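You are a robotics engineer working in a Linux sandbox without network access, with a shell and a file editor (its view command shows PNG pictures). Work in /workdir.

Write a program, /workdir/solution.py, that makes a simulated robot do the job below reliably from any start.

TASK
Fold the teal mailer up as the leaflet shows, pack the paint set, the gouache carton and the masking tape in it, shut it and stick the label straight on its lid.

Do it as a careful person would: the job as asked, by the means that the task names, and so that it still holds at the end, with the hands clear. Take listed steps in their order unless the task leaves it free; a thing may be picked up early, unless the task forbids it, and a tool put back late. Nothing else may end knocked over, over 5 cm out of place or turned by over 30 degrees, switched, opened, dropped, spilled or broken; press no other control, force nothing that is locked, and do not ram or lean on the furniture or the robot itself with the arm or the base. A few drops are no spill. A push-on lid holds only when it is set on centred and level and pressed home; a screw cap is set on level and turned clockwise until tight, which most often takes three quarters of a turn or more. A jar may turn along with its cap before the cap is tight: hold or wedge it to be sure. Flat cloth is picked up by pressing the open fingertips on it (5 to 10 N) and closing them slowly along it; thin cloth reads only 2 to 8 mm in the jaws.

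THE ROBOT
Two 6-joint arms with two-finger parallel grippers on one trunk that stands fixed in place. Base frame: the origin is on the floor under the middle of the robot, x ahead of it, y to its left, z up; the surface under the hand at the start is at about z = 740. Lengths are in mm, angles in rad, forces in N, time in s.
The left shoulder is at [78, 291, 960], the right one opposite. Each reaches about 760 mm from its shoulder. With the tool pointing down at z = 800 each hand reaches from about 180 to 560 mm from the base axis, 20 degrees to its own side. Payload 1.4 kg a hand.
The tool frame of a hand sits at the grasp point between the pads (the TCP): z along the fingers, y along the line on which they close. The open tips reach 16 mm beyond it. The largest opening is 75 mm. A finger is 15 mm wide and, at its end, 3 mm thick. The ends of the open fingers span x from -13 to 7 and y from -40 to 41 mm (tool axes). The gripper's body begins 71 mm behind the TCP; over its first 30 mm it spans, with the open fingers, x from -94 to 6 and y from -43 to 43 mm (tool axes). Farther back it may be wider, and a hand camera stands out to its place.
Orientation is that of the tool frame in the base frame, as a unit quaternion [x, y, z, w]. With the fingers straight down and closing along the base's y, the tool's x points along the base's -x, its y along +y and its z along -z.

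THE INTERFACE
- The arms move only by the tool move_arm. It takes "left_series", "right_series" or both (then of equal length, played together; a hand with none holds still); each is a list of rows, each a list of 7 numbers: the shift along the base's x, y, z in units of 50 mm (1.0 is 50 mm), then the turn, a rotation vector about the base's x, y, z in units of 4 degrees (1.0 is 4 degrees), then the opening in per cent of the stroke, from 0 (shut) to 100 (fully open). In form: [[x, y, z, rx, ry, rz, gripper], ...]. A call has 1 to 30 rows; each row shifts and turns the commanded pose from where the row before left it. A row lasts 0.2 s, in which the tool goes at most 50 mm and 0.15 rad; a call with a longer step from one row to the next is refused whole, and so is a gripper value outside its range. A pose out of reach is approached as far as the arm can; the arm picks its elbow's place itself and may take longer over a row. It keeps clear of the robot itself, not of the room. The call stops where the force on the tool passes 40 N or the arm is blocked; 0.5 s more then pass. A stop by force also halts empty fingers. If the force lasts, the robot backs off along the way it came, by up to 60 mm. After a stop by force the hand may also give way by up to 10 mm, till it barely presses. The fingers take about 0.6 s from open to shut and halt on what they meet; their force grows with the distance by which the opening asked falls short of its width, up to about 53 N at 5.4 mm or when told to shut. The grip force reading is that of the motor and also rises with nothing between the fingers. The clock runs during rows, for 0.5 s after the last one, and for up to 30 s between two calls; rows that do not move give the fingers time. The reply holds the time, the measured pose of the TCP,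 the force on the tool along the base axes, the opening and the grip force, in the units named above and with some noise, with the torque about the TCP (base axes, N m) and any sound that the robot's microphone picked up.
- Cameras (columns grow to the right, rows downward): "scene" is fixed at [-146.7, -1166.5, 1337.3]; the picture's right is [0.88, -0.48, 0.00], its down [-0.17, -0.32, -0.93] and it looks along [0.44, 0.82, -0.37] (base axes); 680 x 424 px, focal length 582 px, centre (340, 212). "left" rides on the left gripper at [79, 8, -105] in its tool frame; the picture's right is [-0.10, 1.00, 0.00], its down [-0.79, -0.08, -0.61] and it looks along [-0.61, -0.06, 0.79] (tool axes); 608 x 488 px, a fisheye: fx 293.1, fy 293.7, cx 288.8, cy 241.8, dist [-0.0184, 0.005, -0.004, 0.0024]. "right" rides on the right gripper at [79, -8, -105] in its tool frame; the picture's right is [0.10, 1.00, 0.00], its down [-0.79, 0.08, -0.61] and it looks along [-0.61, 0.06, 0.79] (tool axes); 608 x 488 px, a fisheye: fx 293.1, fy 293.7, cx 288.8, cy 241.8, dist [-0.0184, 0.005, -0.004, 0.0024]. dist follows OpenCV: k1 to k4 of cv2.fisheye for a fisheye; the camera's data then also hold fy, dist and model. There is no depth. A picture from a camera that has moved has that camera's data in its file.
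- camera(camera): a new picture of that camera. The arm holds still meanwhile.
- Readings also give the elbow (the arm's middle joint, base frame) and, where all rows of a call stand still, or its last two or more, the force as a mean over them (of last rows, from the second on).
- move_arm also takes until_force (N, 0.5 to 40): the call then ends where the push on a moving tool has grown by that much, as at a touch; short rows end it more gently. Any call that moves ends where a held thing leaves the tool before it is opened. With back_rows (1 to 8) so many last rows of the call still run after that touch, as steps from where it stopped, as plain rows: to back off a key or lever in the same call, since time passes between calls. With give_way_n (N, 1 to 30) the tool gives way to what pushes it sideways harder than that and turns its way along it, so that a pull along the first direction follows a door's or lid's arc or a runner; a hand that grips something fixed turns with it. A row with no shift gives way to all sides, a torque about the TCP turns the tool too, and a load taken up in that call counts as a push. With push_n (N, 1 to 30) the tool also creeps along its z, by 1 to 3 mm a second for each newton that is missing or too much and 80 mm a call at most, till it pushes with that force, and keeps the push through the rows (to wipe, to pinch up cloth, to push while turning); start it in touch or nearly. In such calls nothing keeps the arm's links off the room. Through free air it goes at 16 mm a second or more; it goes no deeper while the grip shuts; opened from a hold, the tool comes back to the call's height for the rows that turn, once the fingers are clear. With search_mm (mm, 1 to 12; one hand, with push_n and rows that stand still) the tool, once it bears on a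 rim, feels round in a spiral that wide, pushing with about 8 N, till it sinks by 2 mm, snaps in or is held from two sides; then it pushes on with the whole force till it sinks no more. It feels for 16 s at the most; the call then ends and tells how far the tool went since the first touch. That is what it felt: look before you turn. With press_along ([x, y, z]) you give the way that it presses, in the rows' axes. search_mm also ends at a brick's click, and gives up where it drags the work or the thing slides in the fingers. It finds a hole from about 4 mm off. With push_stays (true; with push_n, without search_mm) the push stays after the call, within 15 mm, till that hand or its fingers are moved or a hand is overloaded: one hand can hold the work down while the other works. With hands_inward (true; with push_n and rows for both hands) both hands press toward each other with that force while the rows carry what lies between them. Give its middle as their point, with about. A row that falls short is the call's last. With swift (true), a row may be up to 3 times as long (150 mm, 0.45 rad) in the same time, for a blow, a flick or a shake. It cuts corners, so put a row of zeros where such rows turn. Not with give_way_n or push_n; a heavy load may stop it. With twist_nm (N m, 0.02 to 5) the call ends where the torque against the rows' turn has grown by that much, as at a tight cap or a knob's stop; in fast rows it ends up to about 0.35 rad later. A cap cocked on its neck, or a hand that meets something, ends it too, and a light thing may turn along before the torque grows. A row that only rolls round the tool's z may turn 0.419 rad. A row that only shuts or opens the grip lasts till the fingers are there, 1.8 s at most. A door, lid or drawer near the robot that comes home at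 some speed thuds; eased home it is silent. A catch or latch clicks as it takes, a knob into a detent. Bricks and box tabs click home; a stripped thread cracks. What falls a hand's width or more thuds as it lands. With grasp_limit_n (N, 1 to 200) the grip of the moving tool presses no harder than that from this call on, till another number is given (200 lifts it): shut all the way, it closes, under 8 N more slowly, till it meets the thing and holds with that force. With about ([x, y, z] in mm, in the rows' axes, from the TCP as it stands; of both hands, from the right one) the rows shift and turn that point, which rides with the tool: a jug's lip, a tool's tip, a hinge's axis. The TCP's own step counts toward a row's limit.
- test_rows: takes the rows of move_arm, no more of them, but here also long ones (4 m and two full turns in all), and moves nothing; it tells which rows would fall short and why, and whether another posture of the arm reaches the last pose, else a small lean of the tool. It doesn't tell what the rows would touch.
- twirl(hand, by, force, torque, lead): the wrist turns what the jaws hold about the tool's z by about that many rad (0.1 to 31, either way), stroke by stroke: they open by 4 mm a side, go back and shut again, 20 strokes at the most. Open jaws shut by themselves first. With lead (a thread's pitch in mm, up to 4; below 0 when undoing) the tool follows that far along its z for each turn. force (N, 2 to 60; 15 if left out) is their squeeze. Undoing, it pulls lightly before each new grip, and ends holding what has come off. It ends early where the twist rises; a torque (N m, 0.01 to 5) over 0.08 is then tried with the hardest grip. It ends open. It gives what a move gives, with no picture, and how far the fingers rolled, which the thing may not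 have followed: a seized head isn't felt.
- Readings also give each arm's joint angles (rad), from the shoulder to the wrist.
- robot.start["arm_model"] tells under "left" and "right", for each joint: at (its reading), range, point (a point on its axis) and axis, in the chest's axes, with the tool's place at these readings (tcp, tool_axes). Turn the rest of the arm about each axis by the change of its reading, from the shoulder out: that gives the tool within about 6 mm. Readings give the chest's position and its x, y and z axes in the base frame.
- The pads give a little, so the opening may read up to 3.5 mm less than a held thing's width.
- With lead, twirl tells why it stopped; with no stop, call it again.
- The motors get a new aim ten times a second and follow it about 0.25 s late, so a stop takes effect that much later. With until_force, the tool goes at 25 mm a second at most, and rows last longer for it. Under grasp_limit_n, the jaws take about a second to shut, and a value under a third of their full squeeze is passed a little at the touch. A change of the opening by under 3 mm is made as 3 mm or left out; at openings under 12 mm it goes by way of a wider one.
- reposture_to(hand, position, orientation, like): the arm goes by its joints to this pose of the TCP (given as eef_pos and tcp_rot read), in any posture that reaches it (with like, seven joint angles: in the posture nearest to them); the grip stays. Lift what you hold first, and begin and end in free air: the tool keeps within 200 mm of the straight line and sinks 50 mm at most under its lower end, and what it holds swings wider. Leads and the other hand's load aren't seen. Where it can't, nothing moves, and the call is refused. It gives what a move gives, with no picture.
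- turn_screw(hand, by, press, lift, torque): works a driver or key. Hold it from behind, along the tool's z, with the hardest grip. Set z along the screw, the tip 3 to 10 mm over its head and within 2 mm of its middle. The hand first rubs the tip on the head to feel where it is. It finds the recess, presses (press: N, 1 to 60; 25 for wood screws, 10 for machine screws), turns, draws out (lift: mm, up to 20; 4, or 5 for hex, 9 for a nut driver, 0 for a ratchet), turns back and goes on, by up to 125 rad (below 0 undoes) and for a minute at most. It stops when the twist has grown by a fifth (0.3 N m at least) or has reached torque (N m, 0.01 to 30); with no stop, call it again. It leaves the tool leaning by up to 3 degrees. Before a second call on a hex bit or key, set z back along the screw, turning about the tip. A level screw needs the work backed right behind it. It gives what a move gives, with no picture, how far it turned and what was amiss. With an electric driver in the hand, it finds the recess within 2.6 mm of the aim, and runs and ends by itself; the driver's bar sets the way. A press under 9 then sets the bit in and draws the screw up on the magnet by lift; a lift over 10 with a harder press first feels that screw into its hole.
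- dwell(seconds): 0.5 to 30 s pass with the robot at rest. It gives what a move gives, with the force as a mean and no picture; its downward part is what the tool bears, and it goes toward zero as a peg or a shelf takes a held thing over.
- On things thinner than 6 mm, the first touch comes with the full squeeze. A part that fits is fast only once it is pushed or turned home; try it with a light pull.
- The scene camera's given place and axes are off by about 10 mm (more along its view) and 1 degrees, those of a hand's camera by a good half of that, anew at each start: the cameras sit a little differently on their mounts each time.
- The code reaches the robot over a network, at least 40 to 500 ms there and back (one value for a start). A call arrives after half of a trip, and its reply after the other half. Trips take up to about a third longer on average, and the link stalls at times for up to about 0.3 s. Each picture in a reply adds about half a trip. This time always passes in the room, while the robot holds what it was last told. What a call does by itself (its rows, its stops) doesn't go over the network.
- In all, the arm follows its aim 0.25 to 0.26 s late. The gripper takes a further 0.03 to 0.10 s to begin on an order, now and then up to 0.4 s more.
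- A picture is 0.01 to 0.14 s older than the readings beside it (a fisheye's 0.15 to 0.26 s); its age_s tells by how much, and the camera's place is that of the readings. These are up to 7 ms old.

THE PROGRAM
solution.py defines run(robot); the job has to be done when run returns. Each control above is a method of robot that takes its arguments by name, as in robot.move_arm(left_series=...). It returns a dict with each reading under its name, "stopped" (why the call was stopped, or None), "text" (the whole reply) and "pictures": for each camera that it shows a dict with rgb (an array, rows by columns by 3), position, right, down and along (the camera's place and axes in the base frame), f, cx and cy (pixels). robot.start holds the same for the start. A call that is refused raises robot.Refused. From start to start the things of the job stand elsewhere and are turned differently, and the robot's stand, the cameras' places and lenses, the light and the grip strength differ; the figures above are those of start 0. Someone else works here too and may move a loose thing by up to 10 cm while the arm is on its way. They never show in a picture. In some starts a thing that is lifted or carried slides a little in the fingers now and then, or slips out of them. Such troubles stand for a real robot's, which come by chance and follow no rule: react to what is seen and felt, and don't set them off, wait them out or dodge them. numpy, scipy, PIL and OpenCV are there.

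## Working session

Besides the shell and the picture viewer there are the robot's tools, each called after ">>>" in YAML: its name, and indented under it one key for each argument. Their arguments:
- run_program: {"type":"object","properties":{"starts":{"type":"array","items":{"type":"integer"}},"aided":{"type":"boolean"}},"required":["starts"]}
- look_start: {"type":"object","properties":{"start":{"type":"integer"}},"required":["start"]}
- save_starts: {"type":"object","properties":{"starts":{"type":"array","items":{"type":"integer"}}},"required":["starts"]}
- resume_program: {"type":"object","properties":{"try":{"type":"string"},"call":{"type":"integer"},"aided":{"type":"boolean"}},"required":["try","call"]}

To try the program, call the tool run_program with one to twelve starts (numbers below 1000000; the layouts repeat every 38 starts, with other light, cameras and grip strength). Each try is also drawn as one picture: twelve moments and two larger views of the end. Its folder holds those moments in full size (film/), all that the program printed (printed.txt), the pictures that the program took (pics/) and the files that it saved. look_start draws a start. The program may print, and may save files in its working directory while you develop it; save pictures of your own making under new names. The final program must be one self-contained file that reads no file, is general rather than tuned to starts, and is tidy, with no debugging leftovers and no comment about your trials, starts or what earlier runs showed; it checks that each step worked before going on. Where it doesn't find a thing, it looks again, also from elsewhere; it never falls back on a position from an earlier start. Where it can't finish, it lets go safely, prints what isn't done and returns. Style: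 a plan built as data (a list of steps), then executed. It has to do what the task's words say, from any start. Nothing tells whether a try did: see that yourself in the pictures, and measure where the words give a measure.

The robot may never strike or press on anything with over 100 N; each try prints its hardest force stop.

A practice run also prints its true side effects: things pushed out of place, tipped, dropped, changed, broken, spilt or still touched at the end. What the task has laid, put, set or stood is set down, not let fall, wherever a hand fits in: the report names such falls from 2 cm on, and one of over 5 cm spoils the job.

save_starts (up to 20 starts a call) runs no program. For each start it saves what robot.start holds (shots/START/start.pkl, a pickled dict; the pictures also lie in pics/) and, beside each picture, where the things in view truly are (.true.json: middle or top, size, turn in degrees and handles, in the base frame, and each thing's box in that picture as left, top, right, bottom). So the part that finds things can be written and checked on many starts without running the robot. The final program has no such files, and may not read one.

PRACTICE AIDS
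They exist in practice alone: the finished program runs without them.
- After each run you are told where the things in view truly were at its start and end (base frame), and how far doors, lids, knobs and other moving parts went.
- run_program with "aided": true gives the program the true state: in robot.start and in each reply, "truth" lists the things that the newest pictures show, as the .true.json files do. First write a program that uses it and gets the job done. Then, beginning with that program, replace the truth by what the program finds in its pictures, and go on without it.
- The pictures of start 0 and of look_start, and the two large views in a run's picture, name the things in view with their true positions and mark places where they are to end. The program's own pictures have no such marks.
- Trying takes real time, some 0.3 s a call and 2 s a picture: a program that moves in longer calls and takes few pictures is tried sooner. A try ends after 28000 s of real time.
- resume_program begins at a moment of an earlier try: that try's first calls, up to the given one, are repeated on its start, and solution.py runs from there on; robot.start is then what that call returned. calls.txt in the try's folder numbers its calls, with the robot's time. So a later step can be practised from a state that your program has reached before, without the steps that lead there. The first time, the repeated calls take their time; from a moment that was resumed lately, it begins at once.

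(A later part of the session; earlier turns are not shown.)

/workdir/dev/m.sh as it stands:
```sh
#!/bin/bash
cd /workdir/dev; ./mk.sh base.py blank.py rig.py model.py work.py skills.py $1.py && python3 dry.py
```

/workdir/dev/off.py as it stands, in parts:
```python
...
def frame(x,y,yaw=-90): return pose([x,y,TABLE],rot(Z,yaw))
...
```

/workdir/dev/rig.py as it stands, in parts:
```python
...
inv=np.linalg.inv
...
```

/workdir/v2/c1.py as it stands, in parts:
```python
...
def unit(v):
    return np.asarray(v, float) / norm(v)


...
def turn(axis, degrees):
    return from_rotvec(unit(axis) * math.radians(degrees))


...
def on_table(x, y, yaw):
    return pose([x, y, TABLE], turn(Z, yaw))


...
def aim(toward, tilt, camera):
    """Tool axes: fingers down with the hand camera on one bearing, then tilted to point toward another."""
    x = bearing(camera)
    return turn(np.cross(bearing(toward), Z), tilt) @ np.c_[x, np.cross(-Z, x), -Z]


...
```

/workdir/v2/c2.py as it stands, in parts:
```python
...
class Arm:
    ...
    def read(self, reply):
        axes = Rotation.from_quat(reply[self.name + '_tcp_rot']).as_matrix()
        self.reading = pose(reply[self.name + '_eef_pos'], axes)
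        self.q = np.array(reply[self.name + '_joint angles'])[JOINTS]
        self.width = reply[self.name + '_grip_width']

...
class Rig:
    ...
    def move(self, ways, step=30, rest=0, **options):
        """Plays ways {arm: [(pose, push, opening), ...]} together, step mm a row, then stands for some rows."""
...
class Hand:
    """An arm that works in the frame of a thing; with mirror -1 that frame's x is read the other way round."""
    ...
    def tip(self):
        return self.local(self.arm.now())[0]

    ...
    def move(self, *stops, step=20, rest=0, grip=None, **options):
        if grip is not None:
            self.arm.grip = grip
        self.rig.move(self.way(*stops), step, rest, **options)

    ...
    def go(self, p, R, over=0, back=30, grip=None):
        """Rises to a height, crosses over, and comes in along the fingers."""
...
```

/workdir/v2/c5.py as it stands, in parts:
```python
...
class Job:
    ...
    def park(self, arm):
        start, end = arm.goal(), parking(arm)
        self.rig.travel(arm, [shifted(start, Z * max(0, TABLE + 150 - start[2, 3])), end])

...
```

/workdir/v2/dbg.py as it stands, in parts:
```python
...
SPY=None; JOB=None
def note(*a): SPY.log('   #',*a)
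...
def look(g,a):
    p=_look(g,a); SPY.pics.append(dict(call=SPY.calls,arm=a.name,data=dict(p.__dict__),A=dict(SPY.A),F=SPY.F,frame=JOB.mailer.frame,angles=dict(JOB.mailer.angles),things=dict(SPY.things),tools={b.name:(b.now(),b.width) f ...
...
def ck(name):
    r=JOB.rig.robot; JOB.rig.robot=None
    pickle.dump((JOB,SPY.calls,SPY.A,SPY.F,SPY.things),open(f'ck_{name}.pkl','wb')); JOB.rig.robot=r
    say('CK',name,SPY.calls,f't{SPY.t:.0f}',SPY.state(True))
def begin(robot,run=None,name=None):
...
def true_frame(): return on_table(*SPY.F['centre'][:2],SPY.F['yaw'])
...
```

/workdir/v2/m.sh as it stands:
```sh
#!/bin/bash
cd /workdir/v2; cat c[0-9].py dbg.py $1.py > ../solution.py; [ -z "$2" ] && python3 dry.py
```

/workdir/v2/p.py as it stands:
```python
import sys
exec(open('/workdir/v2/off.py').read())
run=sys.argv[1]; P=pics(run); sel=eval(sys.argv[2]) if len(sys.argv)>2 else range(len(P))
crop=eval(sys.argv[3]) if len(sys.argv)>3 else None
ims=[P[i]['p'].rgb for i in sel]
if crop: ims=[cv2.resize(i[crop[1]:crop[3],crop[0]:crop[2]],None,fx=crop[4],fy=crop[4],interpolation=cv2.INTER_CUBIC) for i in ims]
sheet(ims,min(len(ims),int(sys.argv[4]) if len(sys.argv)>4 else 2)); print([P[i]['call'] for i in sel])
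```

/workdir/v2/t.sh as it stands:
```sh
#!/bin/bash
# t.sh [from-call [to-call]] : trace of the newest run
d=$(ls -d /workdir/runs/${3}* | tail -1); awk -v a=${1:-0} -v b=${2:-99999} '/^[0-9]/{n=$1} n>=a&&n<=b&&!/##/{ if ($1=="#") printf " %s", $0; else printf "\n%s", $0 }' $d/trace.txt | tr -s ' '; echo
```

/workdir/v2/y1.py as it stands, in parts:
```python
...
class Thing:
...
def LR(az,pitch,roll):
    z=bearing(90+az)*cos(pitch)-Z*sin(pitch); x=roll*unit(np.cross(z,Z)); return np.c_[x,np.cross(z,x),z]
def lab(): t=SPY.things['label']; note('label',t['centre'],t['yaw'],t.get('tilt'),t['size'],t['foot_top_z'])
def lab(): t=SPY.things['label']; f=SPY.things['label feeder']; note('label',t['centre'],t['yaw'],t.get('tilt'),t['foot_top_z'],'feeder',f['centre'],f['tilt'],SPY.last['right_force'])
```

>>> resume_program:
  try: "108_start11"
  call: 427
  aided: true

```text
start 11: the program ran to its end; ended at 943 s after 9 calls; force stops 0; side effects: pc label is still touched; picture: runs/111_start11/film.png
truly, at the start (base frame, mm): teal mailer middle [424.0, 25.0, 741.0], turned -67.0 degrees; paint set middle [518.0, 330.0, 750.0], turned 20.0 degrees; teal mailer inside top [428.0, 27.0, 743.0], turned -67.0 degrees; gouache carton middle [405.0, 340.0, 751.0], turned 161.0 degrees; masking tape middle [441.0, 507.0, 749.0], turned 161.0 degrees; label middle [473.0, -305.0, 815.0], turned -85.0 degrees; teal mailer left inner wall middle [353.0, 193.0, 741.0], turned to 0.0 degrees (shut 90.0, open 0.0); sienna watercolour pan middle [393.0, -558.0, 752.0], turned -91.0 degrees; teal mailer left wall top middle [365.0, 165.0, 741.0], turned to 0.0 degrees (shut 90.0, open 0.0); teal mailer left outer wall middle [377.0, 136.0, 741.0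], turned to -0.0 degrees (shut 90.0, open 0.0); lime watercolour pan middle [457.0, -557.0, 752.0], turned -84.0 degrees; rose watercolour pan middle [393.0, -603.0, 752.0], turned -90.0 degrees; teal mailer left front ear middle [303.0, 98.0, 741.0], turned to -0.0 degrees (shut 90.0, open 0.0); label feeder middle [523.0, -301.0, 777.0], turned -85.0 degrees; teal mailer left back ear middle [455.0, 163.0, 741.0], turned to 0.0 degrees (shut 90.0, open 0.0); grey watercolour pan middle [457.0, -605.0, 752.0], turned -93.0 degrees
truly, at the end (base frame, mm): teal mailer inside top [395.0, 29.0, 743.0], turned -90.0 degrees; label middle [474.0, -306.0, 820.0], turned -85.0 degrees; label feeder middle [523.0, -301.0, 777.0], turned -85.0 degrees; teal mailer right wall top middle [391.0, -62.0, 797.0], turned to 82.8 degrees (shut 90.0, open 0.0); teal mailer right lid wing middle [391.0, -53.0, 775.0], turned to 91.7 degrees (shut 90.0, open 0.0); teal mailer right outer wall middle [391.0, -65.0, 769.0], turned to 89.5 degrees (shut 90.0, open 0.0); teal mailer right inner wall middle [391.0, -58.0, 770.0], turned to 96.4 degrees (shut 90.0, open 0.0); teal mailer back wall middle [447.0, 29.0, 769.0], turned to 91.3 degrees (shut 90.0, open 0.0); teal mailer lid middle [391.0, 29.0, 795.0], turned to 90.5 degrees (shut 90.0, open 0.0); teal mailer tuck flap middle [337.0, 29.0, 769.0], turned to 89.0 degrees (shut 90.0, open 0.0); teal mailer front wall middle [334.0, 29.0, 769.0], turned to 89.1 degrees (shut 90.0, open 0.0); teal mailer left wall top middle [391.0, 119.0, 796.0], turned to 92.8 degrees (shut 90.0, open 0.0); teal mailer left outer wall middle [391.0, 122.0, 769.0], turned to 89.5 degrees (shut 90.0, open 0.0); lime watercolour pan middle [457.0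, -557.0, 752.0], turned -84.0 degrees; sienna watercolour pan middle [393.0, -558.0, 752.0], turned -91.0 degrees; grey watercolour pan middle [457.0, -605.0, 752.0], turned -93.0 degrees
truly, parts that move: teal mailer left inner wall turns from 90 (shut) to 0 (open) degrees: 0 at the start, 0 to 0 on the way, 0 at the end; teal mailer left wall top turns from 90 (shut) to 0 (open) degrees: 0 at the start, 0 to 92.8 on the way, 92.8 at the end; teal mailer left outer wall turns from 90 (shut) to 0 (open) degrees: -0 at the start, -0 to 89.5 on the way, 89.5 at the end; teal mailer left front ear turns from 90 (shut) to 0 (open) degrees: -0 at the start, -0 to -0 on the way, -0 at the end; teal mailer left back ear turns from 90 (shut) to 0 (open) degrees: 0 at the start, 0 to 0 on the way, 0 at the end; teal mailer right wall top turns from 90 (shut) to 0 (open) degrees: 82.8 at the start, 82.8 to 82.8 on the way, 82.8 at the end; teal mailer right lid wing turns from 90 (shut) to 0 (open) degrees: 91.7 at the start, 91.7 to 91.7 on the way, 91.7 at the end; teal mailer right outer wall turns from 90 (shut) to 0 (open) degrees: 89.5 at the start, 89.5 to 89.5 on the way, 89.5 at the end
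CK a 436 t942 Il=86 Tl=93 Ol=90 FEl=90 BEl=90 FEr=90 Wl=98 fr=89 ba=91 Or=90 li=90 BEr=90 Tr=83 Wr=92 Ir=96 fl=89 @=(391,29,741,-90,0)
END 436 t942 Il=86 Tl=93 Ol=90 FEl=90 BEl=90 FEr=90 Wl=98 fr=89 ba=91 Or=90 li=90 BEr=90 Tr=83 Wr=92 Ir=96 fl=89 @=(391,29,741,-90,0) []
```

```bash
cd /workdir/v2; ./t.sh; python3 p.py 111 "range(len(P))" "(220,170,420,320,3)" 3
```

```text
428 R 340,47,81 e0,0,1 f0,-1,0 w0 | # label [475.0, -306.0, 822.0] -85.0 0 [815.0, 828.0] feeder [523.0, -301.0, 777.0] 0 [-1.5, 0.4, 2.6]
429 R 341,48,80 e2,2,1 f0,-2,0 w0 | # label [474.0, -306.0, 820.0] -85.0 0 [815.0, 825.0] feeder [523.0, -301.0, 777.0] 0 [2.5, 1.1, 0.5]
430 R 341,48,79 e2,2,1 f0,-3,0 w0 | # label [474.0, -306.0, 820.0] -85.0 0 [815.0, 825.0] feeder [523.0, -301.0, 777.0] 0 [3.7, -0.7, 0.3]
431 R 342,48,80 e3,2,1 f0,-4,0 w0 | # label [474.0, -306.0, 820.0] -85.0 0 [815.0, 825.0] feeder [523.0, -301.0, 777.0] 0 [3.8, 1.1, -0.9]
432 R 340,46,79 e1,-0,0 f0,-6,0 w0 | # label [474.0, -306.0, 820.0] -85.0 0 [815.0, 825.0] feeder [523.0, -301.0, 777.0] 0 [6.0, 0.5, 0.4]
433 R 341,46,79 e1,0,1 f0,-8,0 w0 | # label [474.0, -306.0, 820.0] -85.0 0 [815.0, 825.0] feeder [523.0, -301.0, 777.0] 0 [6.3, 1.0, -0.3]
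434 R 342,47,80 e2,1,2 f1,-10,0 w0 | # label [474.0, -306.0, 820.0] -85.0 0 [815.0, 825.0] feeder [523.0, -301.0, 777.0] 0 [9.0, 0.2, -0.3]
435 R 341,47,81 e1,1,3 f1,-13,0 w0 | # label [474.0, -306.0, 820.0] -85.0 0 [815.0, 825.0] feeder [523.0, -301.0, 777.0] 0 [12.0, -0.5, 0.2]
[436]
```

```bash
cd /workdir/v2; cat > x29.py <<'E'
exec(open('/workdir/v2/y1.py').read())
def experiment(robot):
    j=begin(robot,'105','parked'); rig=j.rig
    t=SPY.things['label']; F=j.gauge@on_table(*t['centre'][:2],t['yaw']); h=Hand(rig,rig.right,Thing(F)); L=Hand(rig,rig.left,Thing(F))
    R=LR(0,30,-1); p=np.array([0,-26,78.]); j.lab=(F,p,R)
    h.go(p-R[:,2]*50,R,200,back=0,grip=30)
    L.go(np.array([-190,10,115.]),aim(-15,25,165),200,back=0,grip=75)
    h.move((p,R),step=8,rest=2); lab()
    h.move((p,R),grip=0,rest=6); rig.look(rig.left); lab(); ck('pinched')
    for f in ((0,0,1),(0,0,2),(0,0,3),(0,0,4),(0,0,6),(0,0,8)):
        h.move((p+[0,8,8],R,np.array(f,float)),step=4,rest=3); lab()
        if norm(h.tip()-p)>35: break
    rig.look(rig.left); ck('a')
E
./m.sh x29; grep 'GAP\|JOI\|BODY\|HIT\|TROU' /tmp/dry/trace.txt
```

```text
CK pinched 423 t15 @=(391,29,741,-90,0)
CK a 430 t25 @=(391,29,741,-90,0)
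END 430 t25 @=(391,29,741,-90,0) [420]
420 L 149,65,115 e0,0,0 w75 !fl |  lHIT fl:1@20
```

>>> resume_program:
  try: "105_start11"
  call: 418
  aided: true

```text
start 11: the program ran to its end; ended at 928 s after 5 calls; force stops 0; side effects: pc label is still touched; picture: runs/112_start11/film.png
truly, at the start (base frame, mm): teal mailer middle [424.0, 25.0, 741.0], turned -67.0 degrees; paint set middle [518.0, 330.0, 750.0], turned 20.0 degrees; teal mailer inside top [428.0, 27.0, 743.0], turned -67.0 degrees; gouache carton middle [405.0, 340.0, 751.0], turned 161.0 degrees; masking tape middle [441.0, 507.0, 749.0], turned 161.0 degrees; label middle [473.0, -305.0, 815.0], turned -85.0 degrees; teal mailer left inner wall middle [353.0, 193.0, 741.0], turned to 0.0 degrees (shut 90.0, open 0.0); sienna watercolour pan middle [393.0, -558.0, 752.0], turned -91.0 degrees; teal mailer left wall top middle [365.0, 165.0, 741.0], turned to 0.0 degrees (shut 90.0, open 0.0); teal mailer left outer wall middle [377.0, 136.0, 741.0], turned to -0.0 degrees (shut 90.0, open 0.0); lime watercolour pan middle [457.0, -557.0, 752.0], turned -84.0 degrees; rose watercolour pan middle [393.0, -603.0, 752.0], turned -90.0 degrees; teal mailer left front ear middle [303.0, 98.0, 741.0], turned to -0.0 degrees (shut 90.0, open 0.0); label feeder middle [523.0, -301.0, 777.0], turned -85.0 degrees; teal mailer left back ear middle [455.0, 163.0, 741.0], turned to 0.0 degrees (shut 90.0, open 0.0); grey watercolour pan middle [457.0, -605.0, 752.0], turned -93.0 degrees
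truly, at the end (base frame, mm): teal mailer inside top [395.0, 29.0, 743.0], turned -90.0 degrees; label middle [474.0, -305.0, 821.0], turned -85.0 degrees; label feeder middle [523.0, -301.0, 777.0], turned -85.0 degrees; teal mailer right wall top middle [391.0, -62.0, 797.0], turned to 82.8 degrees (shut 90.0, open 0.0); teal mailer right lid wing middle [391.0, -53.0, 775.0], turned to 91.7 degrees (shut 90.0, open 0.0); teal mailer right outer wall middle [391.0, -65.0, 769.0], turned to 89.5 degrees (shut 90.0, open 0.0); teal mailer right inner wall middle [391.0, -58.0, 770.0], turned to 96.4 degrees (shut 90.0, open 0.0); teal mailer back wall middle [447.0, 29.0, 769.0], turned to 91.3 degrees (shut 90.0, open 0.0); teal mailer lid middle [391.0, 29.0, 795.0], turned to 90.5 degrees (shut 90.0, open 0.0); teal mailer tuck flap middle [337.0, 29.0, 769.0], turned to 89.0 degrees (shut 90.0, open 0.0); teal mailer front wall middle [334.0, 29.0, 769.0], turned to 89.1 degrees (shut 90.0, open 0.0); teal mailer left wall top middle [391.0, 119.0, 796.0], turned to 92.8 degrees (shut 90.0, open 0.0); teal mailer left outer wall middle [391.0, 122.0, 769.0], turned to 89.5 degrees (shut 90.0, open 0.0); lime watercolour pan middle [457.0, -557.0, 752.0], turned -84.0 degrees; sienna watercolour pan middle [393.0, -558.0, 752.0], turned -91.0 degrees; grey watercolour pan middle [457.0, -605.0, 752.0], turned -93.0 degrees
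truly, parts that move: teal mailer left inner wall turns from 90 (shut) to 0 (open) degrees: 0 at the start, 0 to 86.5 on the way, 86.5 at the end; teal mailer left wall top turns from 90 (shut) to 0 (open) degrees: 0 at the start, 0 to 92.8 on the way, 92.8 at the end; teal mailer left outer wall turns from 90 (shut) to 0 (open) degrees: -0 at the start, -0 to 89.5 on the way, 89.5 at the end; teal mailer left front ear turns from 90 (shut) to 0 (open) degrees: -0 at the start, -0 to 89.5 on the way, 89.5 at the end; teal mailer left back ear turns from 90 (shut) to 0 (open) degrees: 0 at the start, 0 to 0 on the way, 0 at the end; teal mailer front wall turns from 90 (shut) to 0 (open) degrees: 89.1 at the start, 89.1 to 89.1 on the way, 89.1 at the end; teal mailer tuck flap turns from 90 (shut) to 0 (open) degrees: 89 at the start, 89 to 89 on the way, 89 at the end; teal mailer right wall top turns from 90 (shut) to 0 (open) degrees: 82.8 at the start, 82.8 to 82.8 on the way, 82.8 at the end
Traceback (most recent call last):
  File "solution.py", line 977, in run
    try: experiment(robot)
         ~~~~~~~~~~^^^^^^^
  File "solution.py", line 996, in experiment
    h.move((p,R),grip=0,rest=6); rig.look(rig.left); lab(); ck('pinched')
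                                                     ~~~^^
  File "<string>", line 272, in lab
KeyError: 'right_force'

END 423 t928 Il=86 Tl=93 Ol=90 FEl=90 BEl=90 FEr=90 Wl=98 fr=89 ba=91 Or=90 li=90 BEr=90 Tr=83 Wr=92 Ir=96 fl=89 @=(391,29,741,-90,0) []
```

```bash
cd /workdir/v2; ./t.sh; python3 p.py 112 "range(len(P))" "(220,170,420,320,3)" 3
```

```text
419 R 342,-5,104 e-0,-0,1 w30 | 
420 L 144,57,110 e-4,-8,-5 w75 | 
421 R 339,39,78 e-1,1,0 w30 | # label [473.0, -305.0, 815.0] -85.0 0 [815.0, 816.0] feeder [523.0, -301.0, 777.0] 0 [0.3, 0.3, 1.2]
422 R 339,42,82 e-1,4,4 w0 | 
 File "solution.py", line 977, in run
 try: experiment(robot)
 ~~~~~~~~~~^^^^^^^
 File "solution.py", line 996, in experiment
 h.move((p,R),grip=0,rest=6); rig.look(rig.left); lab(); ck('pinched')
 ~~~^^
 File "<string>", line 272, in lab
KeyError: 'right_force'

[423]
```

View /tmp/m.png

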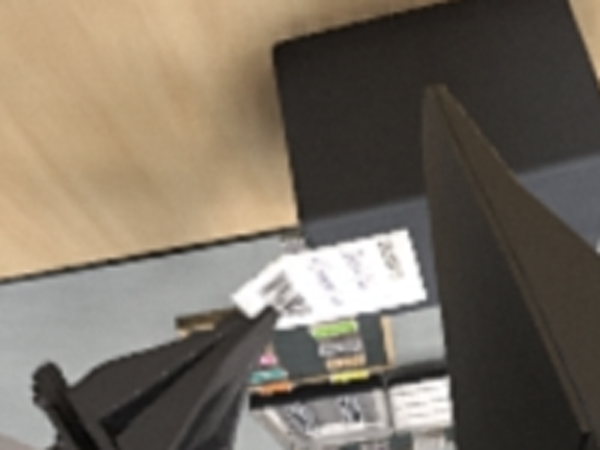

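```bash
cd /workdir/v2; sed -i "s/SPY.last\['right_force'\]/SPY.last.get('right_force')/" y1.py; sed -i 's/np.array(\[-190,10,115.\])/np.array([-190,10,135.])/; s/p=np.array(\[0,-26,78.\])/p=np.array([0,-24,82.])/; s/p+\[0,8,8\]/p/' x29.py; ./m.sh x29; grep 'GAP\|JOI\|BODY\|HIT\|TROU' /tmp/dry/trace.txt
```

```text
CK pinched 423 t15 @=(391,29,741,-90,0)
CK a 430 t24 @=(391,29,741,-90,0)
END 430 t24 @=(391,29,741,-90,0) []
```

>>> resume_program:
  try: "105_start11"
  call: 418
  aided: true

```text
start 11: the program ran to its end; ended at 937 s after 12 calls; force stops 0; side effects: pc label is still touched; picture: runs/113_start11/film.png
truly, at the start (base frame, mm): teal mailer middle [424.0, 25.0, 741.0], turned -67.0 degrees; paint set middle [518.0, 330.0, 750.0], turned 20.0 degrees; teal mailer inside top [428.0, 27.0, 743.0], turned -67.0 degrees; gouache carton middle [405.0, 340.0, 751.0], turned 161.0 degrees; masking tape middle [441.0, 507.0, 749.0], turned 161.0 degrees; label middle [473.0, -305.0, 815.0], turned -85.0 degrees; teal mailer left inner wall middle [353.0, 193.0, 741.0], turned to 0.0 degrees (shut 90.0, open 0.0); sienna watercolour pan middle [393.0, -558.0, 752.0], turned -91.0 degrees; teal mailer left wall top middle [365.0, 165.0, 741.0], turned to 0.0 degrees (shut 90.0, open 0.0); teal mailer left outer wall middle [377.0, 136.0, 741.0], turned to -0.0 degrees (shut 90.0, open 0.0); lime watercolour pan middle [457.0, -557.0, 752.0], turned -84.0 degrees; rose watercolour pan middle [393.0, -603.0, 752.0], turned -90.0 degrees; teal mailer left front ear middle [303.0, 98.0, 741.0], turned to -0.0 degrees (shut 90.0, open 0.0); label feeder middle [523.0, -301.0, 777.0], turned -85.0 degrees; teal mailer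 left back ear middle [455.0, 163.0, 741.0], turned to 0.0 degrees (shut 90.0, open 0.0); grey watercolour pan middle [457.0, -605.0, 752.0], turned -93.0 degrees
truly, at the end (base frame, mm): teal mailer inside top [395.0, 29.0, 743.0], turned -90.0 degrees; label middle [474.0, -305.0, 821.0], turned -85.0 degrees; label feeder middle [523.0, -301.0, 777.0], turned -85.0 degrees; teal mailer right wall top middle [391.0, -62.0, 797.0], turned to 82.8 degrees (shut 90.0, open 0.0); teal mailer right lid wing middle [391.0, -53.0, 775.0], turned to 91.7 degrees (shut 90.0, open 0.0); teal mailer right outer wall middle [391.0, -65.0, 769.0], turned to 89.5 degrees (shut 90.0, open 0.0); teal mailer right inner wall middle [391.0, -58.0, 770.0], turned to 96.4 degrees (shut 90.0, open 0.0); teal mailer lid middle [391.0, 29.0, 795.0], turned to 90.5 degrees (shut 90.0, open 0.0); teal mailer back wall middle [447.0, 29.0, 769.0], turned to 91.3 degrees (shut 90.0, open 0.0); teal mailer tuck flap middle [337.0, 29.0, 769.0], turned to 89.0 degrees (shut 90.0, open 0.0); teal mailer front wall middle [334.0, 29.0, 769.0], turned to 89.1 degrees (shut 90.0, open 0.0); teal mailer left wall top middle [391.0, 119.0, 796.0], turned to 92.8 degrees (shut 90.0, open 0.0); teal mailer left outer wall middle [391.0, 122.0, 769.0], turned to 89.5 degrees (shut 90.0, open 0.0); lime watercolour pan middle [457.0, -557.0, 752.0], turned -84.0 degrees; sienna watercolour pan middle [393.0, -558.0, 752.0], turned -91.0 degrees; grey watercolour pan middle [457.0, -605.0, 752.0], turned -93.0 degrees
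truly, parts that move: teal mailer left inner wall turns from 90 (shut) to 0 (open) degrees: 0 at the start, 0 to 86.5 on the way, 86.5 at the end; teal mailer left wall top turns from 90 (shut) to 0 (open) degrees: 0 at the start, 0 to 92.8 on the way, 92.8 at the end; teal mailer left outer wall turns from 90 (shut) to 0 (open) degrees: -0 at the start, -0 to 89.5 on the way, 89.5 at the end; teal mailer left front ear turns from 90 (shut) to 0 (open) degrees: -0 at the start, -0 to 89.5 on the way, 89.5 at the end; teal mailer left back ear turns from 90 (shut) to 0 (open) degrees: 0 at the start, 0 to 0 on the way, 0 at the end; teal mailer front wall turns from 90 (shut) to 0 (open) degrees: 89.1 at the start, 89.1 to 89.1 on the way, 89.1 at the end; teal mailer tuck flap turns from 90 (shut) to 0 (open) degrees: 89 at the start, 89 to 89 on the way, 89 at the end; teal mailer right wall top turns from 90 (shut) to 0 (open) degrees: 82.8 at the start, 82.8 to 82.8 on the way, 82.8 at the end
CK pinched 423 t928 Il=86 Tl=93 Ol=90 FEl=90 BEl=90 FEr=90 Wl=98 fr=89 ba=91 Or=90 li=90 BEr=90 Tr=83 Wr=92 Ir=96 fl=89 @=(391,29,741,-90,0)
CK a 430 t937 Il=86 Tl=93 Ol=90 FEl=90 BEl=90 FEr=90 Wl=98 fr=89 ba=91 Or=90 li=90 BEr=90 Tr=83 Wr=92 Ir=96 fl=89 @=(391,29,741,-90,0)
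END 430 t937 Il=86 Tl=93 Ol=90 FEl=90 BEl=90 FEr=90 Wl=98 fr=89 ba=91 Or=90 li=90 BEr=90 Tr=83 Wr=92 Ir=96 fl=89 @=(391,29,741,-90,0) []
```

```bash
cd /workdir/v2; ./t.sh; python3 p.py 113 "range(len(P))" "(220,170,420,320,3)" 3
```

```text
419 R 341,-2,108 e-1,1,1 w30 | 
420 L 145,58,127 e-2,-5,-7 w75 | 
421 R 339,40,81 e-0,0,-1 w30 | # label [473.0, -305.0, 815.0] -85.0 0 [815.0, 816.0] feeder [523.0, -301.0, 777.0] 0 [0.3, 0.4, 1.4]
422 R 339,42,82 e-1,2,-0 w0 | # label [474.0, -305.0, 821.0] -85.0 0 [815.0, 827.0] feeder [523.0, -301.0, 777.0] 0 None
424 R 340,42,82 e0,2,0 f0,0,1 w0 | # label [475.0, -305.0, 821.0] -85.0 0 [815.0, 827.0] feeder [523.0, -301.0, 777.0] 0 [-0.1, -1.2, -1.0]
425 R 340,42,82 e-0,1,0 f0,0,2 w0 | # label [475.0, -305.0, 821.0] -85.0 0 [815.0, 827.0] feeder [523.0, -301.0, 777.0] 0 [1.2, -0.5, -3.6]
426 R 340,42,81 e0,1,-1 f0,0,3 w0 | # label [475.0, -305.0, 821.0] -85.0 0 [815.0, 827.0] feeder [523.0, -301.0, 777.0] 0 [0.0, 0.0, -2.7]
427 R 340,41,81 e-0,1,-1 f0,0,4 w0 | # label [475.0, -305.0, 821.0] -85.0 0 [815.0, 827.0] feeder [523.0, -301.0, 777.0] 0 [0.2, 0.5, -3.5]
428 R 340,41,81 e0,1,-1 f0,0,6 w0 | # label [475.0, -305.0, 821.0] -85.0 0 [815.0, 827.0] feeder [523.0, -301.0, 777.0] 0 [-2.8, -1.3, -4.3]
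429 R 339,40,80 e-0,-0,-2 f0,0,8 w0 | # label [474.0, -305.0, 821.0] -85.0 0 [815.0, 827.0] feeder [523.0, -301.0, 777.0] 0 [-1.1, 0.1, -9.3]
[423, 430]
```

```bash
cd /workdir/v2; ls ../runs/108_start11; tail -n 8 ../runs/108_start11/calls.txt | cut -c1-300; cat > x30.py <<'E'
exec(open('/workdir/v2/y1.py').read())
def experiment(robot):
    j=begin(robot,'108','pinched'); rig=j.rig; F,p,R=j.lab; h=Hand(rig,rig.right,Thing(F)); L=Hand(rig,rig.left,Thing(F)); c=np.array([0,-11,75.])
    R=LR(0,30,-1); h.move((c-8*R[:,2],R),step=8,rest=1)
    RL=aim(0,42,130); L.go(np.array([-45,70,90.]),RL,160,back=20,grip=0); L.move(([-45,70,76],RL,-3*Z),([-45,70,76],RL,-15*Z),step=5,rest=1); ck('held')
    for f in (8,11,14,17,20,24,28):
        h.move((c-8*R[:,2],R,f*unit([0,-.3,1])),step=8,rest=3); lab()
        if norm(h.tip()-p)>25: break
    rig.look(rig.right); ck('a')
E
./m.sh x30;  grep 'GAP\|JOI\|BODY\|HIT\|TROU' /tmp/dry/trace.txt
```

```text
calls.txt
ck_lifted.pkl
ck_pinched.pkl
film
film.png
pics
pics.pkl
printed.txt
solution.py
trace.txt
427 930.4 s camera
428 932.3 s move_arm
429 932.4 s camera
430 934.3 s move_arm
431 934.4 s camera
432 936.5 s move_arm
433 936.6 s camera
434 936.7 s camera
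TROUBLE the left hand cannot reach [ 533. -220.  849.]
END 429 t5 @=(391,29,741,-90,0) []
   ## TROUBLE the left hand cannot reach [ 533. -220.  849.]
```

```bash
cd /workdir/v2; cat > x30.py <<'E'
exec(open('/workdir/v2/y1.py').read())
def experiment(robot):
    j=begin(robot,'050','cal'); rig=j.rig; j.park(rig.left); j.park(rig.right)
    t=SPY.things['label']; F=j.gauge@on_table(*t['centre'][:2],t['yaw']); h=Hand(rig,rig.right,Thing(F))
    R=LR(40,14,-1); p=np.array([18,-14,76.]); j.lab=(F,p,R)
    h.go(p-R[:,2]*50,R,200,back=0,grip=30)
    h.move((p,R),step=8,rest=2); lab(); rig.look(rig.right)
    h.move((p,R),grip=0,rest=6); lab(); rig.look(rig.right); ck('pinched')
    for f in ((0,0,3),(0,0,7),(0,-5,0),(0,-10,0),(0,-7,-7),(0,0,-10),(8,0,0),(0,8,3),(0,-16,-2),(0,-22,-4)):
        h.move((p,R,np.array(f,float)),step=4,rest=3); lab()
        if norm(h.tip()-p)>20: break
    rig.look(rig.right); ck('a')
E
./m.sh x30;  grep 'GAP\|JOI\|BODY\|HIT\|TROU' /tmp/dry/trace.txt
```

```text
Traceback (most recent call last):
  File "/workdir/solution.py", line 977, in run
    try: experiment(robot)
         ~~~~~~~~~~^^^^^^^
  File "/workdir/solution.py", line 991, in experiment
    t=SPY.things['label']; F=j.gauge@on_table(*t['centre'][:2],t['yaw']); h=Hand(rig,rig.right,Thing(F))
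                             ^^^^^^^
AttributeError: 'Job' object has no attribute 'gauge'

END 42 t5 @=(424,25,741,-67,0) []
```

```bash
cd /workdir/v2; sed -i "s/rig=j.rig; j.park(rig.left)/rig=j.rig; j.gauge=j.mailer.frame@inv(true_frame()); j.park(rig.left)/" x30.py; ./m.sh x30;  grep 'GAP\|JOI\|BODY\|HIT\|TROU' /tmp/dry/trace.txt
```

```text
CK pinched 47 t14 @=(424,25,741,-67,0)
CK a 58 t35 @=(424,25,741,-67,0)
END 58 t35 @=(424,25,741,-67,0) []
```

>>> resume_program:
  try: "113_start11"
  call: 40
  aided: true

```text
start 11: the program ran to its end; ended at 108 s after 10 calls; force stops 0; side effects: pc label is still touched; pc label does not stay where it was left; picture: runs/114_start11/film.png
truly, at the start (base frame, mm): teal mailer middle [424.0, 25.0, 741.0], turned -67.0 degrees; paint set middle [518.0, 330.0, 750.0], turned 20.0 degrees; teal mailer inside top [428.0, 27.0, 743.0], turned -67.0 degrees; gouache carton middle [405.0, 340.0, 751.0], turned 161.0 degrees; masking tape middle [441.0, 507.0, 749.0], turned 161.0 degrees; label middle [473.0, -305.0, 815.0], turned -85.0 degrees; teal mailer left inner wall middle [353.0, 193.0, 741.0], turned to 0.0 degrees (shut 90.0, open 0.0); sienna watercolour pan middle [393.0, -558.0, 752.0], turned -91.0 degrees; teal mailer left wall top middle [365.0, 165.0, 741.0], turned to 0.0 degrees (shut 90.0, open 0.0); teal mailer left outer wall middle [377.0, 136.0, 741.0], turned to -0.0 degrees (shut 90.0, open 0.0); lime watercolour pan middle [457.0, -557.0, 752.0], turned -84.0 degrees; rose watercolour pan middle [393.0, -603.0, 752.0], turned -90.0 degrees; teal mailer left front ear middle [303.0, 98.0, 741.0], turned to -0.0 degrees (shut 90.0, open 0.0); label feeder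 middle [523.0, -301.0, 777.0], turned -85.0 degrees; teal mailer left back ear middle [455.0, 163.0, 741.0], turned to 0.0 degrees (shut 90.0, open 0.0); grey watercolour pan middle [457.0, -605.0, 752.0], turned -93.0 degrees
truly, at the end (base frame, mm): teal mailer middle [424.0, 25.0, 741.0], turned -67.0 degrees; paint set middle [518.0, 330.0, 750.0], turned 20.0 degrees; teal mailer inside top [428.0, 27.0, 743.0], turned -67.0 degrees; gouache carton middle [405.0, 340.0, 751.0], turned 161.0 degrees; masking tape middle [441.0, 507.0, 749.0], turned 161.0 degrees; label middle [474.0, -302.0, 849.0], turned -81.0 degrees; label feeder middle [523.0, -301.0, 777.0], turned -85.0 degrees; teal mailer right inner wall middle [496.0, -142.0, 741.0], turned to 0.0 degrees (shut 90.0, open 0.0); teal mailer right wall top middle [484.0, -114.0, 741.0], turned to 0.0 degrees (shut 90.0, open 0.0); lime watercolour pan middle [457.0, -557.0, 752.0], turned -84.0 degrees; teal mailer right front ear middle [393.0, -113.0, 741.0], turned to -0.0 degrees (shut 90.0, open 0.0); sienna watercolour pan middle [393.0, -558.0, 752.0], turned -91.0 degrees; teal mailer right outer wall middle [472.0, -86.0, 741.0], turned to -0.0 degrees (shut 90.0, open 0.0); teal mailer left inner wall middle [353.0, 193.0, 741.0], turned to 0.0 degrees (shut 90.0, open 0.0); teal mailer left wall top middle [365.0, 165.0, 741.0], turned to 0.0 degrees (shut 90.0, open 0.0); grey watercolour pan middle [457.0, -605.0, 752.0], turned -93.0 degrees
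truly, parts that move: teal mailer left inner wall turns from 90 (shut) to 0 (open) degrees: 0 at the start, 0 to 0 on the way, 0 at the end; teal mailer left wall top turns from 90 (shut) to 0 (open) degrees: 0 at the start, 0 to 0 on the way, 0 at the end; teal mailer left outer wall turns from 90 (shut) to 0 (open) degrees: -0 at the start, -0 to -0 on the way, -0 at the end; teal mailer left front ear turns from 90 (shut) to 0 (open) degrees: -0 at the start, -0 to -0 on the way, -0 at the end; teal mailer left back ear turns from 90 (shut) to 0 (open) degrees: 0 at the start, 0 to 0 on the way, 0 at the end; teal mailer right front ear turns from 90 (shut) to 0 (open) degrees: -0 at the start, -0 to -0 on the way, -0 at the end; teal mailer left lid wing turns from 90 (shut) to 0 (open) degrees: 0 at the start, 0 to 0 on the way, 0 at the end; teal mailer front wall turns from 90 (shut) to 0 (open) degrees: 0 at the start, 0 to 0 on the way, 0 at the end
CK pinched 47 t104 @=(424,25,741,-67,0)
CK a 50 t108 @=(424,25,741,-67,0)
END 50 t108 @=(424,25,741,-67,0) []
```

```bash
cd /workdir/v2; ./t.sh; python3 p.py 114 "range(len(P))" "(150,100,450,330,1.4)" 3
```

```text
41 L -340,-20,205 e0,0,0 w75 | 
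42 R 268,-280,207 e2,-0,2 w75 | 
43 R 354,-147,89 e0,0,1 w30 | 
44 R 334,-102,75 e-2,1,-1 w30 | # label [473.0, -305.0, 815.0] -85.0 0 [815.0, 816.0] feeder [523.0, -301.0, 777.0] 0 [-0.9, -0.5, 0.8]
46 R 336,-102,77 e-0,1,1 w0 | # label [473.0, -305.0, 819.0] -85.0 7 [812.0, 825.0] feeder [523.0, -301.0, 777.0] 0 [-0.3, -1.8, 2.8]
48 R 337,-100,89 e1,3,13 f0,0,3 w0 | # label [475.0, -304.0, 830.0] -83.0 20 [814.0, 847.0] feeder [523.0, -301.0, 777.0] 0 [0.1, 0.1, -0.8]
49 R 336,-99,107 e0,4,31 f0,0,7 w0 | # label [474.0, -302.0, 849.0] -81.0 24 [831.0, 867.0] feeder [523.0, -301.0, 777.0] 0 [0.0, 0.0, -0.6]
[45, 47, 50]
```

View /tmp/m.png

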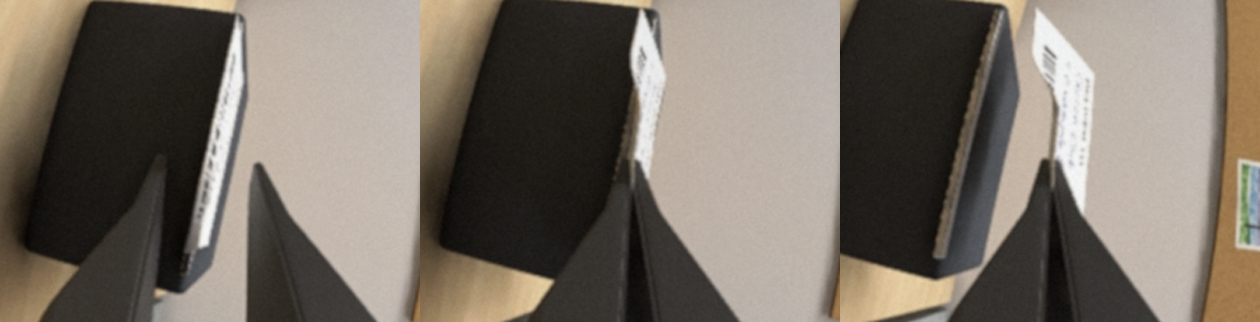

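```bash
cd /workdir/v2; cat > x30.py <<'E'
exec(open('/workdir/v2/y1.py').read())
def experiment(robot):
    j=begin(robot,'050','cal'); rig=j.rig; j.gauge=j.mailer.frame@inv(true_frame()); j.park(rig.left); j.park(rig.right)
    t=SPY.things['label']; F=j.gauge@on_table(*t['centre'][:2],t['yaw']); h=Hand(rig,rig.right,Thing(F))
    R=LR(0,45,-1); p=np.array([0,-11,75.])-8*R[:,2]; j.lab=(F,p,R)
    h.go(p-R[:,2]*50,R,200,back=0,grip=44)
    h.move((p,R),step=8,rest=2); lab()
    h.move((p,R),grip=0,rest=6); lab(); rig.look(rig.right); ck('pinched')
    for a,f in ((0,3),(0,7),(0,3),(5,3),(10,3),(15,3),(22,3),(30,3)):
        h.move((p,turn(Y,a)@R,f*Z),step=8,rest=3); lab()
        if norm(h.tip()-p)>10: break
    rig.look(rig.right); ck('a')
E
./m.sh x30;  grep 'GAP\|JOI\|BODY\|HIT\|TROU' /tmp/dry/trace.txt
```

```text
CK pinched 46 t15 @=(424,25,741,-67,0)
CK a 55 t29 @=(424,25,741,-67,0)
END 55 t29 @=(424,25,741,-67,0) []
```

>>> resume_program:
  try: "113_start11"
  call: 40
  aided: true

```text
start 11: the program ran to its end; ended at 118 s after 15 calls; force stops 0; side effects: pc label is still touched; picture: runs/115_start11/film.png
truly, at the start (base frame, mm): teal mailer middle [424.0, 25.0, 741.0], turned -67.0 degrees; paint set middle [518.0, 330.0, 750.0], turned 20.0 degrees; teal mailer inside top [428.0, 27.0, 743.0], turned -67.0 degrees; gouache carton middle [405.0, 340.0, 751.0], turned 161.0 degrees; masking tape middle [441.0, 507.0, 749.0], turned 161.0 degrees; label middle [473.0, -305.0, 815.0], turned -85.0 degrees; teal mailer left inner wall middle [353.0, 193.0, 741.0], turned to 0.0 degrees (shut 90.0, open 0.0); sienna watercolour pan middle [393.0, -558.0, 752.0], turned -91.0 degrees; teal mailer left wall top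 middle [365.0, 165.0, 741.0], turned to 0.0 degrees (shut 90.0, open 0.0); teal mailer left outer wall middle [377.0, 136.0, 741.0], turned to -0.0 degrees (shut 90.0, open 0.0); lime watercolour pan middle [457.0, -557.0, 752.0], turned -84.0 degrees; rose watercolour pan middle [393.0, -603.0, 752.0], turned -90.0 degrees; teal mailer left front ear middle [303.0, 98.0, 741.0], turned to -0.0 degrees (shut 90.0, open 0.0); label feeder middle [523.0, -301.0, 777.0], turned -85.0 degrees; teal mailer left back ear middle [455.0, 163.0, 741.0], turned to 0.0 degrees (shut 90.0, open 0.0); grey watercolour pan middle [457.0, -605.0, 752.0], turned -93.0 degrees
truly, at the end (base frame, mm): teal mailer middle [424.0, 25.0, 741.0], turned -67.0 degrees; paint set middle [518.0, 330.0, 750.0], turned 20.0 degrees; teal mailer inside top [428.0, 27.0, 743.0], turned -67.0 degrees; gouache carton middle [405.0, 340.0, 751.0], turned 161.0 degrees; masking tape middle [441.0, 507.0, 749.0], turned 161.0 degrees; label middle [475.0, -307.0, 825.0], turned -87.0 degrees; label feeder middle [524.0, -302.0, 780.0], turned -87.0 degrees; teal mailer right inner wall middle [496.0, -142.0, 741.0], turned to 0.0 degrees (shut 90.0, open 0.0); teal mailer right wall top middle [484.0, -114.0, 741.0], turned to 0.0 degrees (shut 90.0, open 0.0); teal mailer right front ear middle [393.0, -113.0, 741.0], turned to -0.0 degrees (shut 90.0, open 0.0); teal mailer right outer wall middle [472.0, -86.0, 741.0], turned to -0.0 degrees (shut 90.0, open 0.0); lime watercolour pan middle [457.0, -557.0, 752.0], turned -84.0 degrees; sienna watercolour pan middle [393.0, -558.0, 752.0], turned -91.0 degrees; teal mailer left inner wall middle [353.0, 193.0, 741.0], turned to 0.0 degrees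 (shut 90.0, open 0.0); teal mailer left wall top middle [365.0, 165.0, 741.0], turned to 0.0 degrees (shut 90.0, open 0.0); teal mailer right back ear middle [545.0, -48.0, 741.0], turned to 0.0 degrees (shut 90.0, open 0.0)
truly, parts that move: teal mailer left inner wall turns from 90 (shut) to 0 (open) degrees: 0 at the start, 0 to 0 on the way, 0 at the end; teal mailer left wall top turns from 90 (shut) to 0 (open) degrees: 0 at the start, 0 to 0 on the way, 0 at the end; teal mailer left outer wall turns from 90 (shut) to 0 (open) degrees: -0 at the start, -0 to -0 on the way, -0 at the end; teal mailer left front ear turns from 90 (shut) to 0 (open) degrees: -0 at the start, -0 to -0 on the way, -0 at the end; teal mailer left back ear turns from 90 (shut) to 0 (open) degrees: 0 at the start, 0 to 0 on the way, 0 at the end; teal mailer back wall turns from 90 (shut) to 0 (open) degrees: -0 at the start, -0 to -0 on the way, -0 at the end; teal mailer lid turns from 90 (shut) to 0 (open) degrees: -0 at the start, -0 to -0 on the way, -0 at the end; teal mailer front wall turns from 90 (shut) to 0 (open) degrees: 0 at the start, 0 to 0 on the way, 0 at the end
CK pinched 46 t104 @=(424,25,741,-67,0)
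CK a 55 t118 @=(424,25,741,-67,0)
END 55 t118 @=(424,25,741,-67,0) []
```

```bash
cd /workdir/v2; ./t.sh 44
```

```text
44 R 317,-99,80 e-1,1,-0 w44 | # label [473.0, -305.0, 815.0] -85.0 0 [815.0, 816.0] feeder [523.0, -301.0, 777.0] 0 [-1.7, -0.4, 0.9]
45 R 318,-97,81 e-0,2,1 w0 | # label [473.0, -305.0, 823.0] -85.0 0 [815.0, 831.0] feeder [523.0, -301.0, 777.0] 0 [-3.3, -0.7, 0.7]
47 R 316,-99,80 e-1,1,-0 f0,0,3 w0 | # label [473.0, -305.0, 823.0] -85.0 0 [815.0, 831.0] feeder [523.0, -301.0, 777.0] 0 [0.7, -0.5, -5.1]
48 R 317,-100,78 e-1,-1,-2 f0,0,7 w0 | # label [473.0, -305.0, 823.0] -85.0 0 [815.0, 831.0] feeder [523.0, -301.0, 777.0] 0 [2.4, 0.5, -9.7]
49 R 318,-99,80 e0,0,-1 f0,0,3 w0 | # label [473.0, -305.0, 823.0] -85.0 0 [815.0, 831.0] feeder [523.0, -301.0, 777.0] 0 [0.6, 0.5, -0.3]
50 R 319,-99,81 e1,0,0 f0,0,3 w0 | # label [473.0, -305.0, 823.0] -85.0 0 [815.0, 831.0] feeder [523.0, -301.0, 777.0] 0 [-1.7, 1.6, -0.7]
51 R 319,-99,82 e1,0,1 f0,0,3 w0 | # label [473.0, -306.0, 824.0] -85.0 1 [815.0, 832.0] feeder [523.0, -302.0, 778.0] 1 [-0.8, 2.4, -3.9]
52 R 318,-100,81 e-0,0,1 f0,0,3 w1 | # label [473.0, -305.0, 823.0] -85.0 0 [815.0, 831.0] feeder [523.0, -301.0, 777.0] 0 [-3.3, 0.7, -0.4]
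53 R 318,-99,81 e0,1,0 f0,0,3 w2 | # label [473.0, -305.0, 823.0] -85.0 0 [815.0, 831.0] feeder [523.0, -301.0, 778.0] 0 [-1.0, 0.9, -2.9]
54 R 320,-98,84 e2,2,3 f0,0,3 w3 | # label [475.0, -307.0, 825.0] -87.0 3 [816.0, 834.0] feeder [524.0, -302.0, 780.0] 3 [-1.6, 1.0, -0.9]
```

```bash
cd /workdir/v2; cat > x30.py <<'E'
exec(open('/workdir/v2/y1.py').read())
def experiment(robot):
    j=begin(robot,'050','cal'); rig=j.rig; j.gauge=j.mailer.frame@inv(true_frame()); j.park(rig.left); j.park(rig.right)
    t=SPY.things['label']; F=j.gauge@on_table(*t['centre'][:2],t['yaw']); h=Hand(rig,rig.right,Thing(F))
    for az,pitch,x,d in ((0,45,0,4),(0,45,0,1),(0,24,0,3),(40,14,25,10),(40,14,22,7)):
        R=LR(az,pitch,-1); p=np.array([x,-11,75.])-d*LR(0,pitch,-1)[:,2]; note(az,pitch,d)
        h.go(p-R[:,2]*40,R,0 if az or d!=4 else 200,back=0,grip=44 if pitch>30 else 30)
        h.move((p,R),step=8,rest=2)
        try: h.move((p,R),grip=0,rest=6)
        except Trouble: pass
        h.move((p,R,3*Z),step=8,rest=3); lab(); rig.look(rig.right)
        if h.tip()[2]-p[2]>7: break
        h.move((p,R),rest=1); h.move((p,R),grip=30,rest=3); h.move((p-R[:,2]*40,R),step=5,rest=1); lab()
    ck('a')
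E
./m.sh x30;  grep 'GAP\|JOI\|BODY\|HIT\|TROU' /tmp/dry/trace.txt
```

```text
CK a 82 t75 @=(424,25,741,-67,0)
END 82 t75 @=(424,25,741,-67,0) []
```

>>> resume_program:
  try: "113_start11"
  call: 40
  aided: true

```text
start 11: the program ran to its end; ended at 148 s after 31 calls; force stops 0; side effects: pc label is still touched; picture: runs/116_start11/film.png
truly, at the start (base frame, mm): teal mailer middle [424.0, 25.0, 741.0], turned -67.0 degrees; paint set middle [518.0, 330.0, 750.0], turned 20.0 degrees; teal mailer inside top [428.0, 27.0, 743.0], turned -67.0 degrees; gouache carton middle [405.0, 340.0, 751.0], turned 161.0 degrees; masking tape middle [441.0, 507.0, 749.0], turned 161.0 degrees; label middle [473.0, -305.0, 815.0], turned -85.0 degrees; teal mailer left inner wall middle [353.0, 193.0, 741.0], turned to 0.0 degrees (shut 90.0, open 0.0); sienna watercolour pan middle [393.0, -558.0, 752.0], turned -91.0 degrees; teal mailer left wall top middle [365.0, 165.0, 741.0], turned to 0.0 degrees (shut 90.0, open 0.0); teal mailer left outer wall middle [377.0, 136.0, 741.0], turned to -0.0 degrees (shut 90.0, open 0.0); lime watercolour pan middle [457.0, -557.0, 752.0], turned -84.0 degrees; rose watercolour pan middle [393.0, -603.0, 752.0], turned -90.0 degrees; teal mailer left front ear middle [303.0, 98.0, 741.0], turned to -0.0 degrees (shut 90.0, open 0.0); label feeder middle [523.0, -301.0, 777.0], turned -85.0 degrees; teal mailer left back ear middle [455.0, 163.0, 741.0], turned to 0.0 degrees (shut 90.0, open 0.0); grey watercolour pan middle [457.0, -605.0, 752.0], turned -93.0 degrees
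truly, at the end (base frame, mm): teal mailer middle [424.0, 25.0, 741.0], turned -67.0 degrees; paint set middle [518.0, 330.0, 750.0], turned 20.0 degrees; teal mailer inside top [428.0, 27.0, 743.0], turned -67.0 degrees; gouache carton middle [405.0, 340.0, 751.0], turned 161.0 degrees; masking tape middle [441.0, 507.0, 749.0], turned 161.0 degrees; label middle [477.0, -306.0, 825.0], turned -84.0 degrees; label feeder middle [523.0, -301.0, 777.0], turned -85.0 degrees; teal mailer right inner wall middle [496.0, -142.0, 741.0], turned to 0.0 degrees (shut 90.0, open 0.0); lime watercolour pan middle [457.0, -557.0, 752.0], turned -84.0 degrees; sienna watercolour pan middle [393.0, -558.0, 752.0], turned -91.0 degrees; teal mailer right wall top middle [484.0, -114.0, 741.0], turned to 0.0 degrees (shut 90.0, open 0.0); teal mailer right front ear middle [393.0, -113.0, 741.0], turned to -0.0 degrees (shut 90.0, open 0.0); teal mailer left inner wall middle [353.0, 193.0, 741.0], turned to 0.0 degrees (shut 90.0, open 0.0); teal mailer right outer wall middle [472.0, -86.0, 741.0], turned to -0.0 degrees (shut 90.0, open 0.0); grey watercolour pan middle [457.0, -605.0, 752.0], turned -93.0 degrees; teal mailer left wall top middle [365.0, 165.0, 741.0], turned to 0.0 degrees (shut 90.0, open 0.0)
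truly, parts that move: teal mailer left inner wall turns from 90 (shut) to 0 (open) degrees: 0 at the start, 0 to 0 on the way, 0 at the end; teal mailer left wall top turns from 90 (shut) to 0 (open) degrees: 0 at the start, 0 to 0 on the way, 0 at the end; teal mailer left outer wall turns from 90 (shut) to 0 (open) degrees: -0 at the start, -0 to -0 on the way, -0 at the end; teal mailer left front ear turns from 90 (shut) to 0 (open) degrees: -0 at the start, -0 to -0 on the way, -0 at the end; teal mailer left back ear turns from 90 (shut) to 0 (open) degrees: 0 at the start, 0 to 0 on the way, 0 at the end; teal mailer back wall turns from 90 (shut) to 0 (open) degrees: -0 at the start, -0 to -0 on the way, -0 at the end; teal mailer lid turns from 90 (shut) to 0 (open) degrees: -0 at the start, -0 to -0 on the way, -0 at the end; teal mailer front wall turns from 90 (shut) to 0 (open) degrees: 0 at the start, 0 to 0 on the way, 0 at the end
CK a 71 t148 @=(424,25,741,-67,0)
END 71 t148 @=(424,25,741,-67,0) []
```

```bash
cd /workdir/v2; ./t.sh 44
```

```text
44 R 319,-96,79 e-0,1,1 w44 | 
45 R 318,-99,83 e-1,-2,5 w0 | 
46 R 317,-99,83 e-2,-2,5 f0,0,3 w0 | # label [473.0, -306.0, 823.0] -85.0 0 [815.0, 831.0] feeder [523.0, -301.0, 777.0] 0 [-7.1, -2.7, 2.8]
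48 R 317,-99,83 e-1,-2,5 w0 | 
49 R 320,-96,86 e1,1,8 w30 | 
50 R 311,-122,107 e1,2,1 w30 | # label [473.0, -306.0, 815.0] -85.0 0 [815.0, 816.0] feeder [523.0, -301.0, 777.0] 0 [0.8, 1.0, -0.7] # 0 45 1
51 R 309,-123,102 e-2,-1,-2 w44 | 
52 R 318,-94,75 e-1,1,-1 w44 | 
53 R 319,-98,81 e-1,-3,6 w0 | 
54 R 317,-98,81 e-2,-3,5 f0,0,3 w0 | # label [473.0, -305.0, 823.0] -85.0 0 [815.0, 831.0] feeder [523.0, -301.0, 777.0] 0 [-6.6, -3.9, 4.0]
56 R 318,-98,81 e-1,-3,6 w0 | 
57 R 320,-93,87 e1,2,12 w30 | 
58 R 312,-121,106 e1,0,2 w30 | # label [473.0, -305.0, 815.0] -85.0 0 [815.0, 816.0] feeder [523.0, -301.0, 777.0] 0 [0.1, -0.3, -0.6] # 0 24 3
59 R 308,-131,93 e0,1,1 w30 | 
60 R 319,-95,75 e0,2,-1 w30 | 
61 R 319,-95,76 e0,2,0 w0 | 
62 R 319,-95,76 e1,2,-0 f0,0,3 w0 | # label [473.0, -305.0, 820.0] -85.0 0 [815.0, 825.0] feeder [523.0, -301.0, 777.0] 0 [1.6, 2.1, -5.0]
64 R 320,-95,76 e1,2,0 w0 | 
65 R 320,-93,79 e1,3,2 w30 | 
66 R 308,-133,91 e1,-1,-2 w30 | # label [473.0, -305.0, 815.0] -85.0 0 [815.0, 816.0] feeder [523.0, -301.0, 777.0] 0 [0.9, 0.4, -1.4] # 40 14 10
67 R 357,-147,89 e2,1,2 w30 | 
68 R 340,-112,79 e-0,-1,2 w30 | 
69 R 338,-113,79 e-2,-2,1 w0 | 
70 R 341,-110,92 e1,2,15 f0,0,3 w0 | # label [477.0, -306.0, 825.0] -84.0 13 [815.0, 836.0] feeder [523.0, -301.0, 777.0] 0 [-0.5, -0.6, -0.9]
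```

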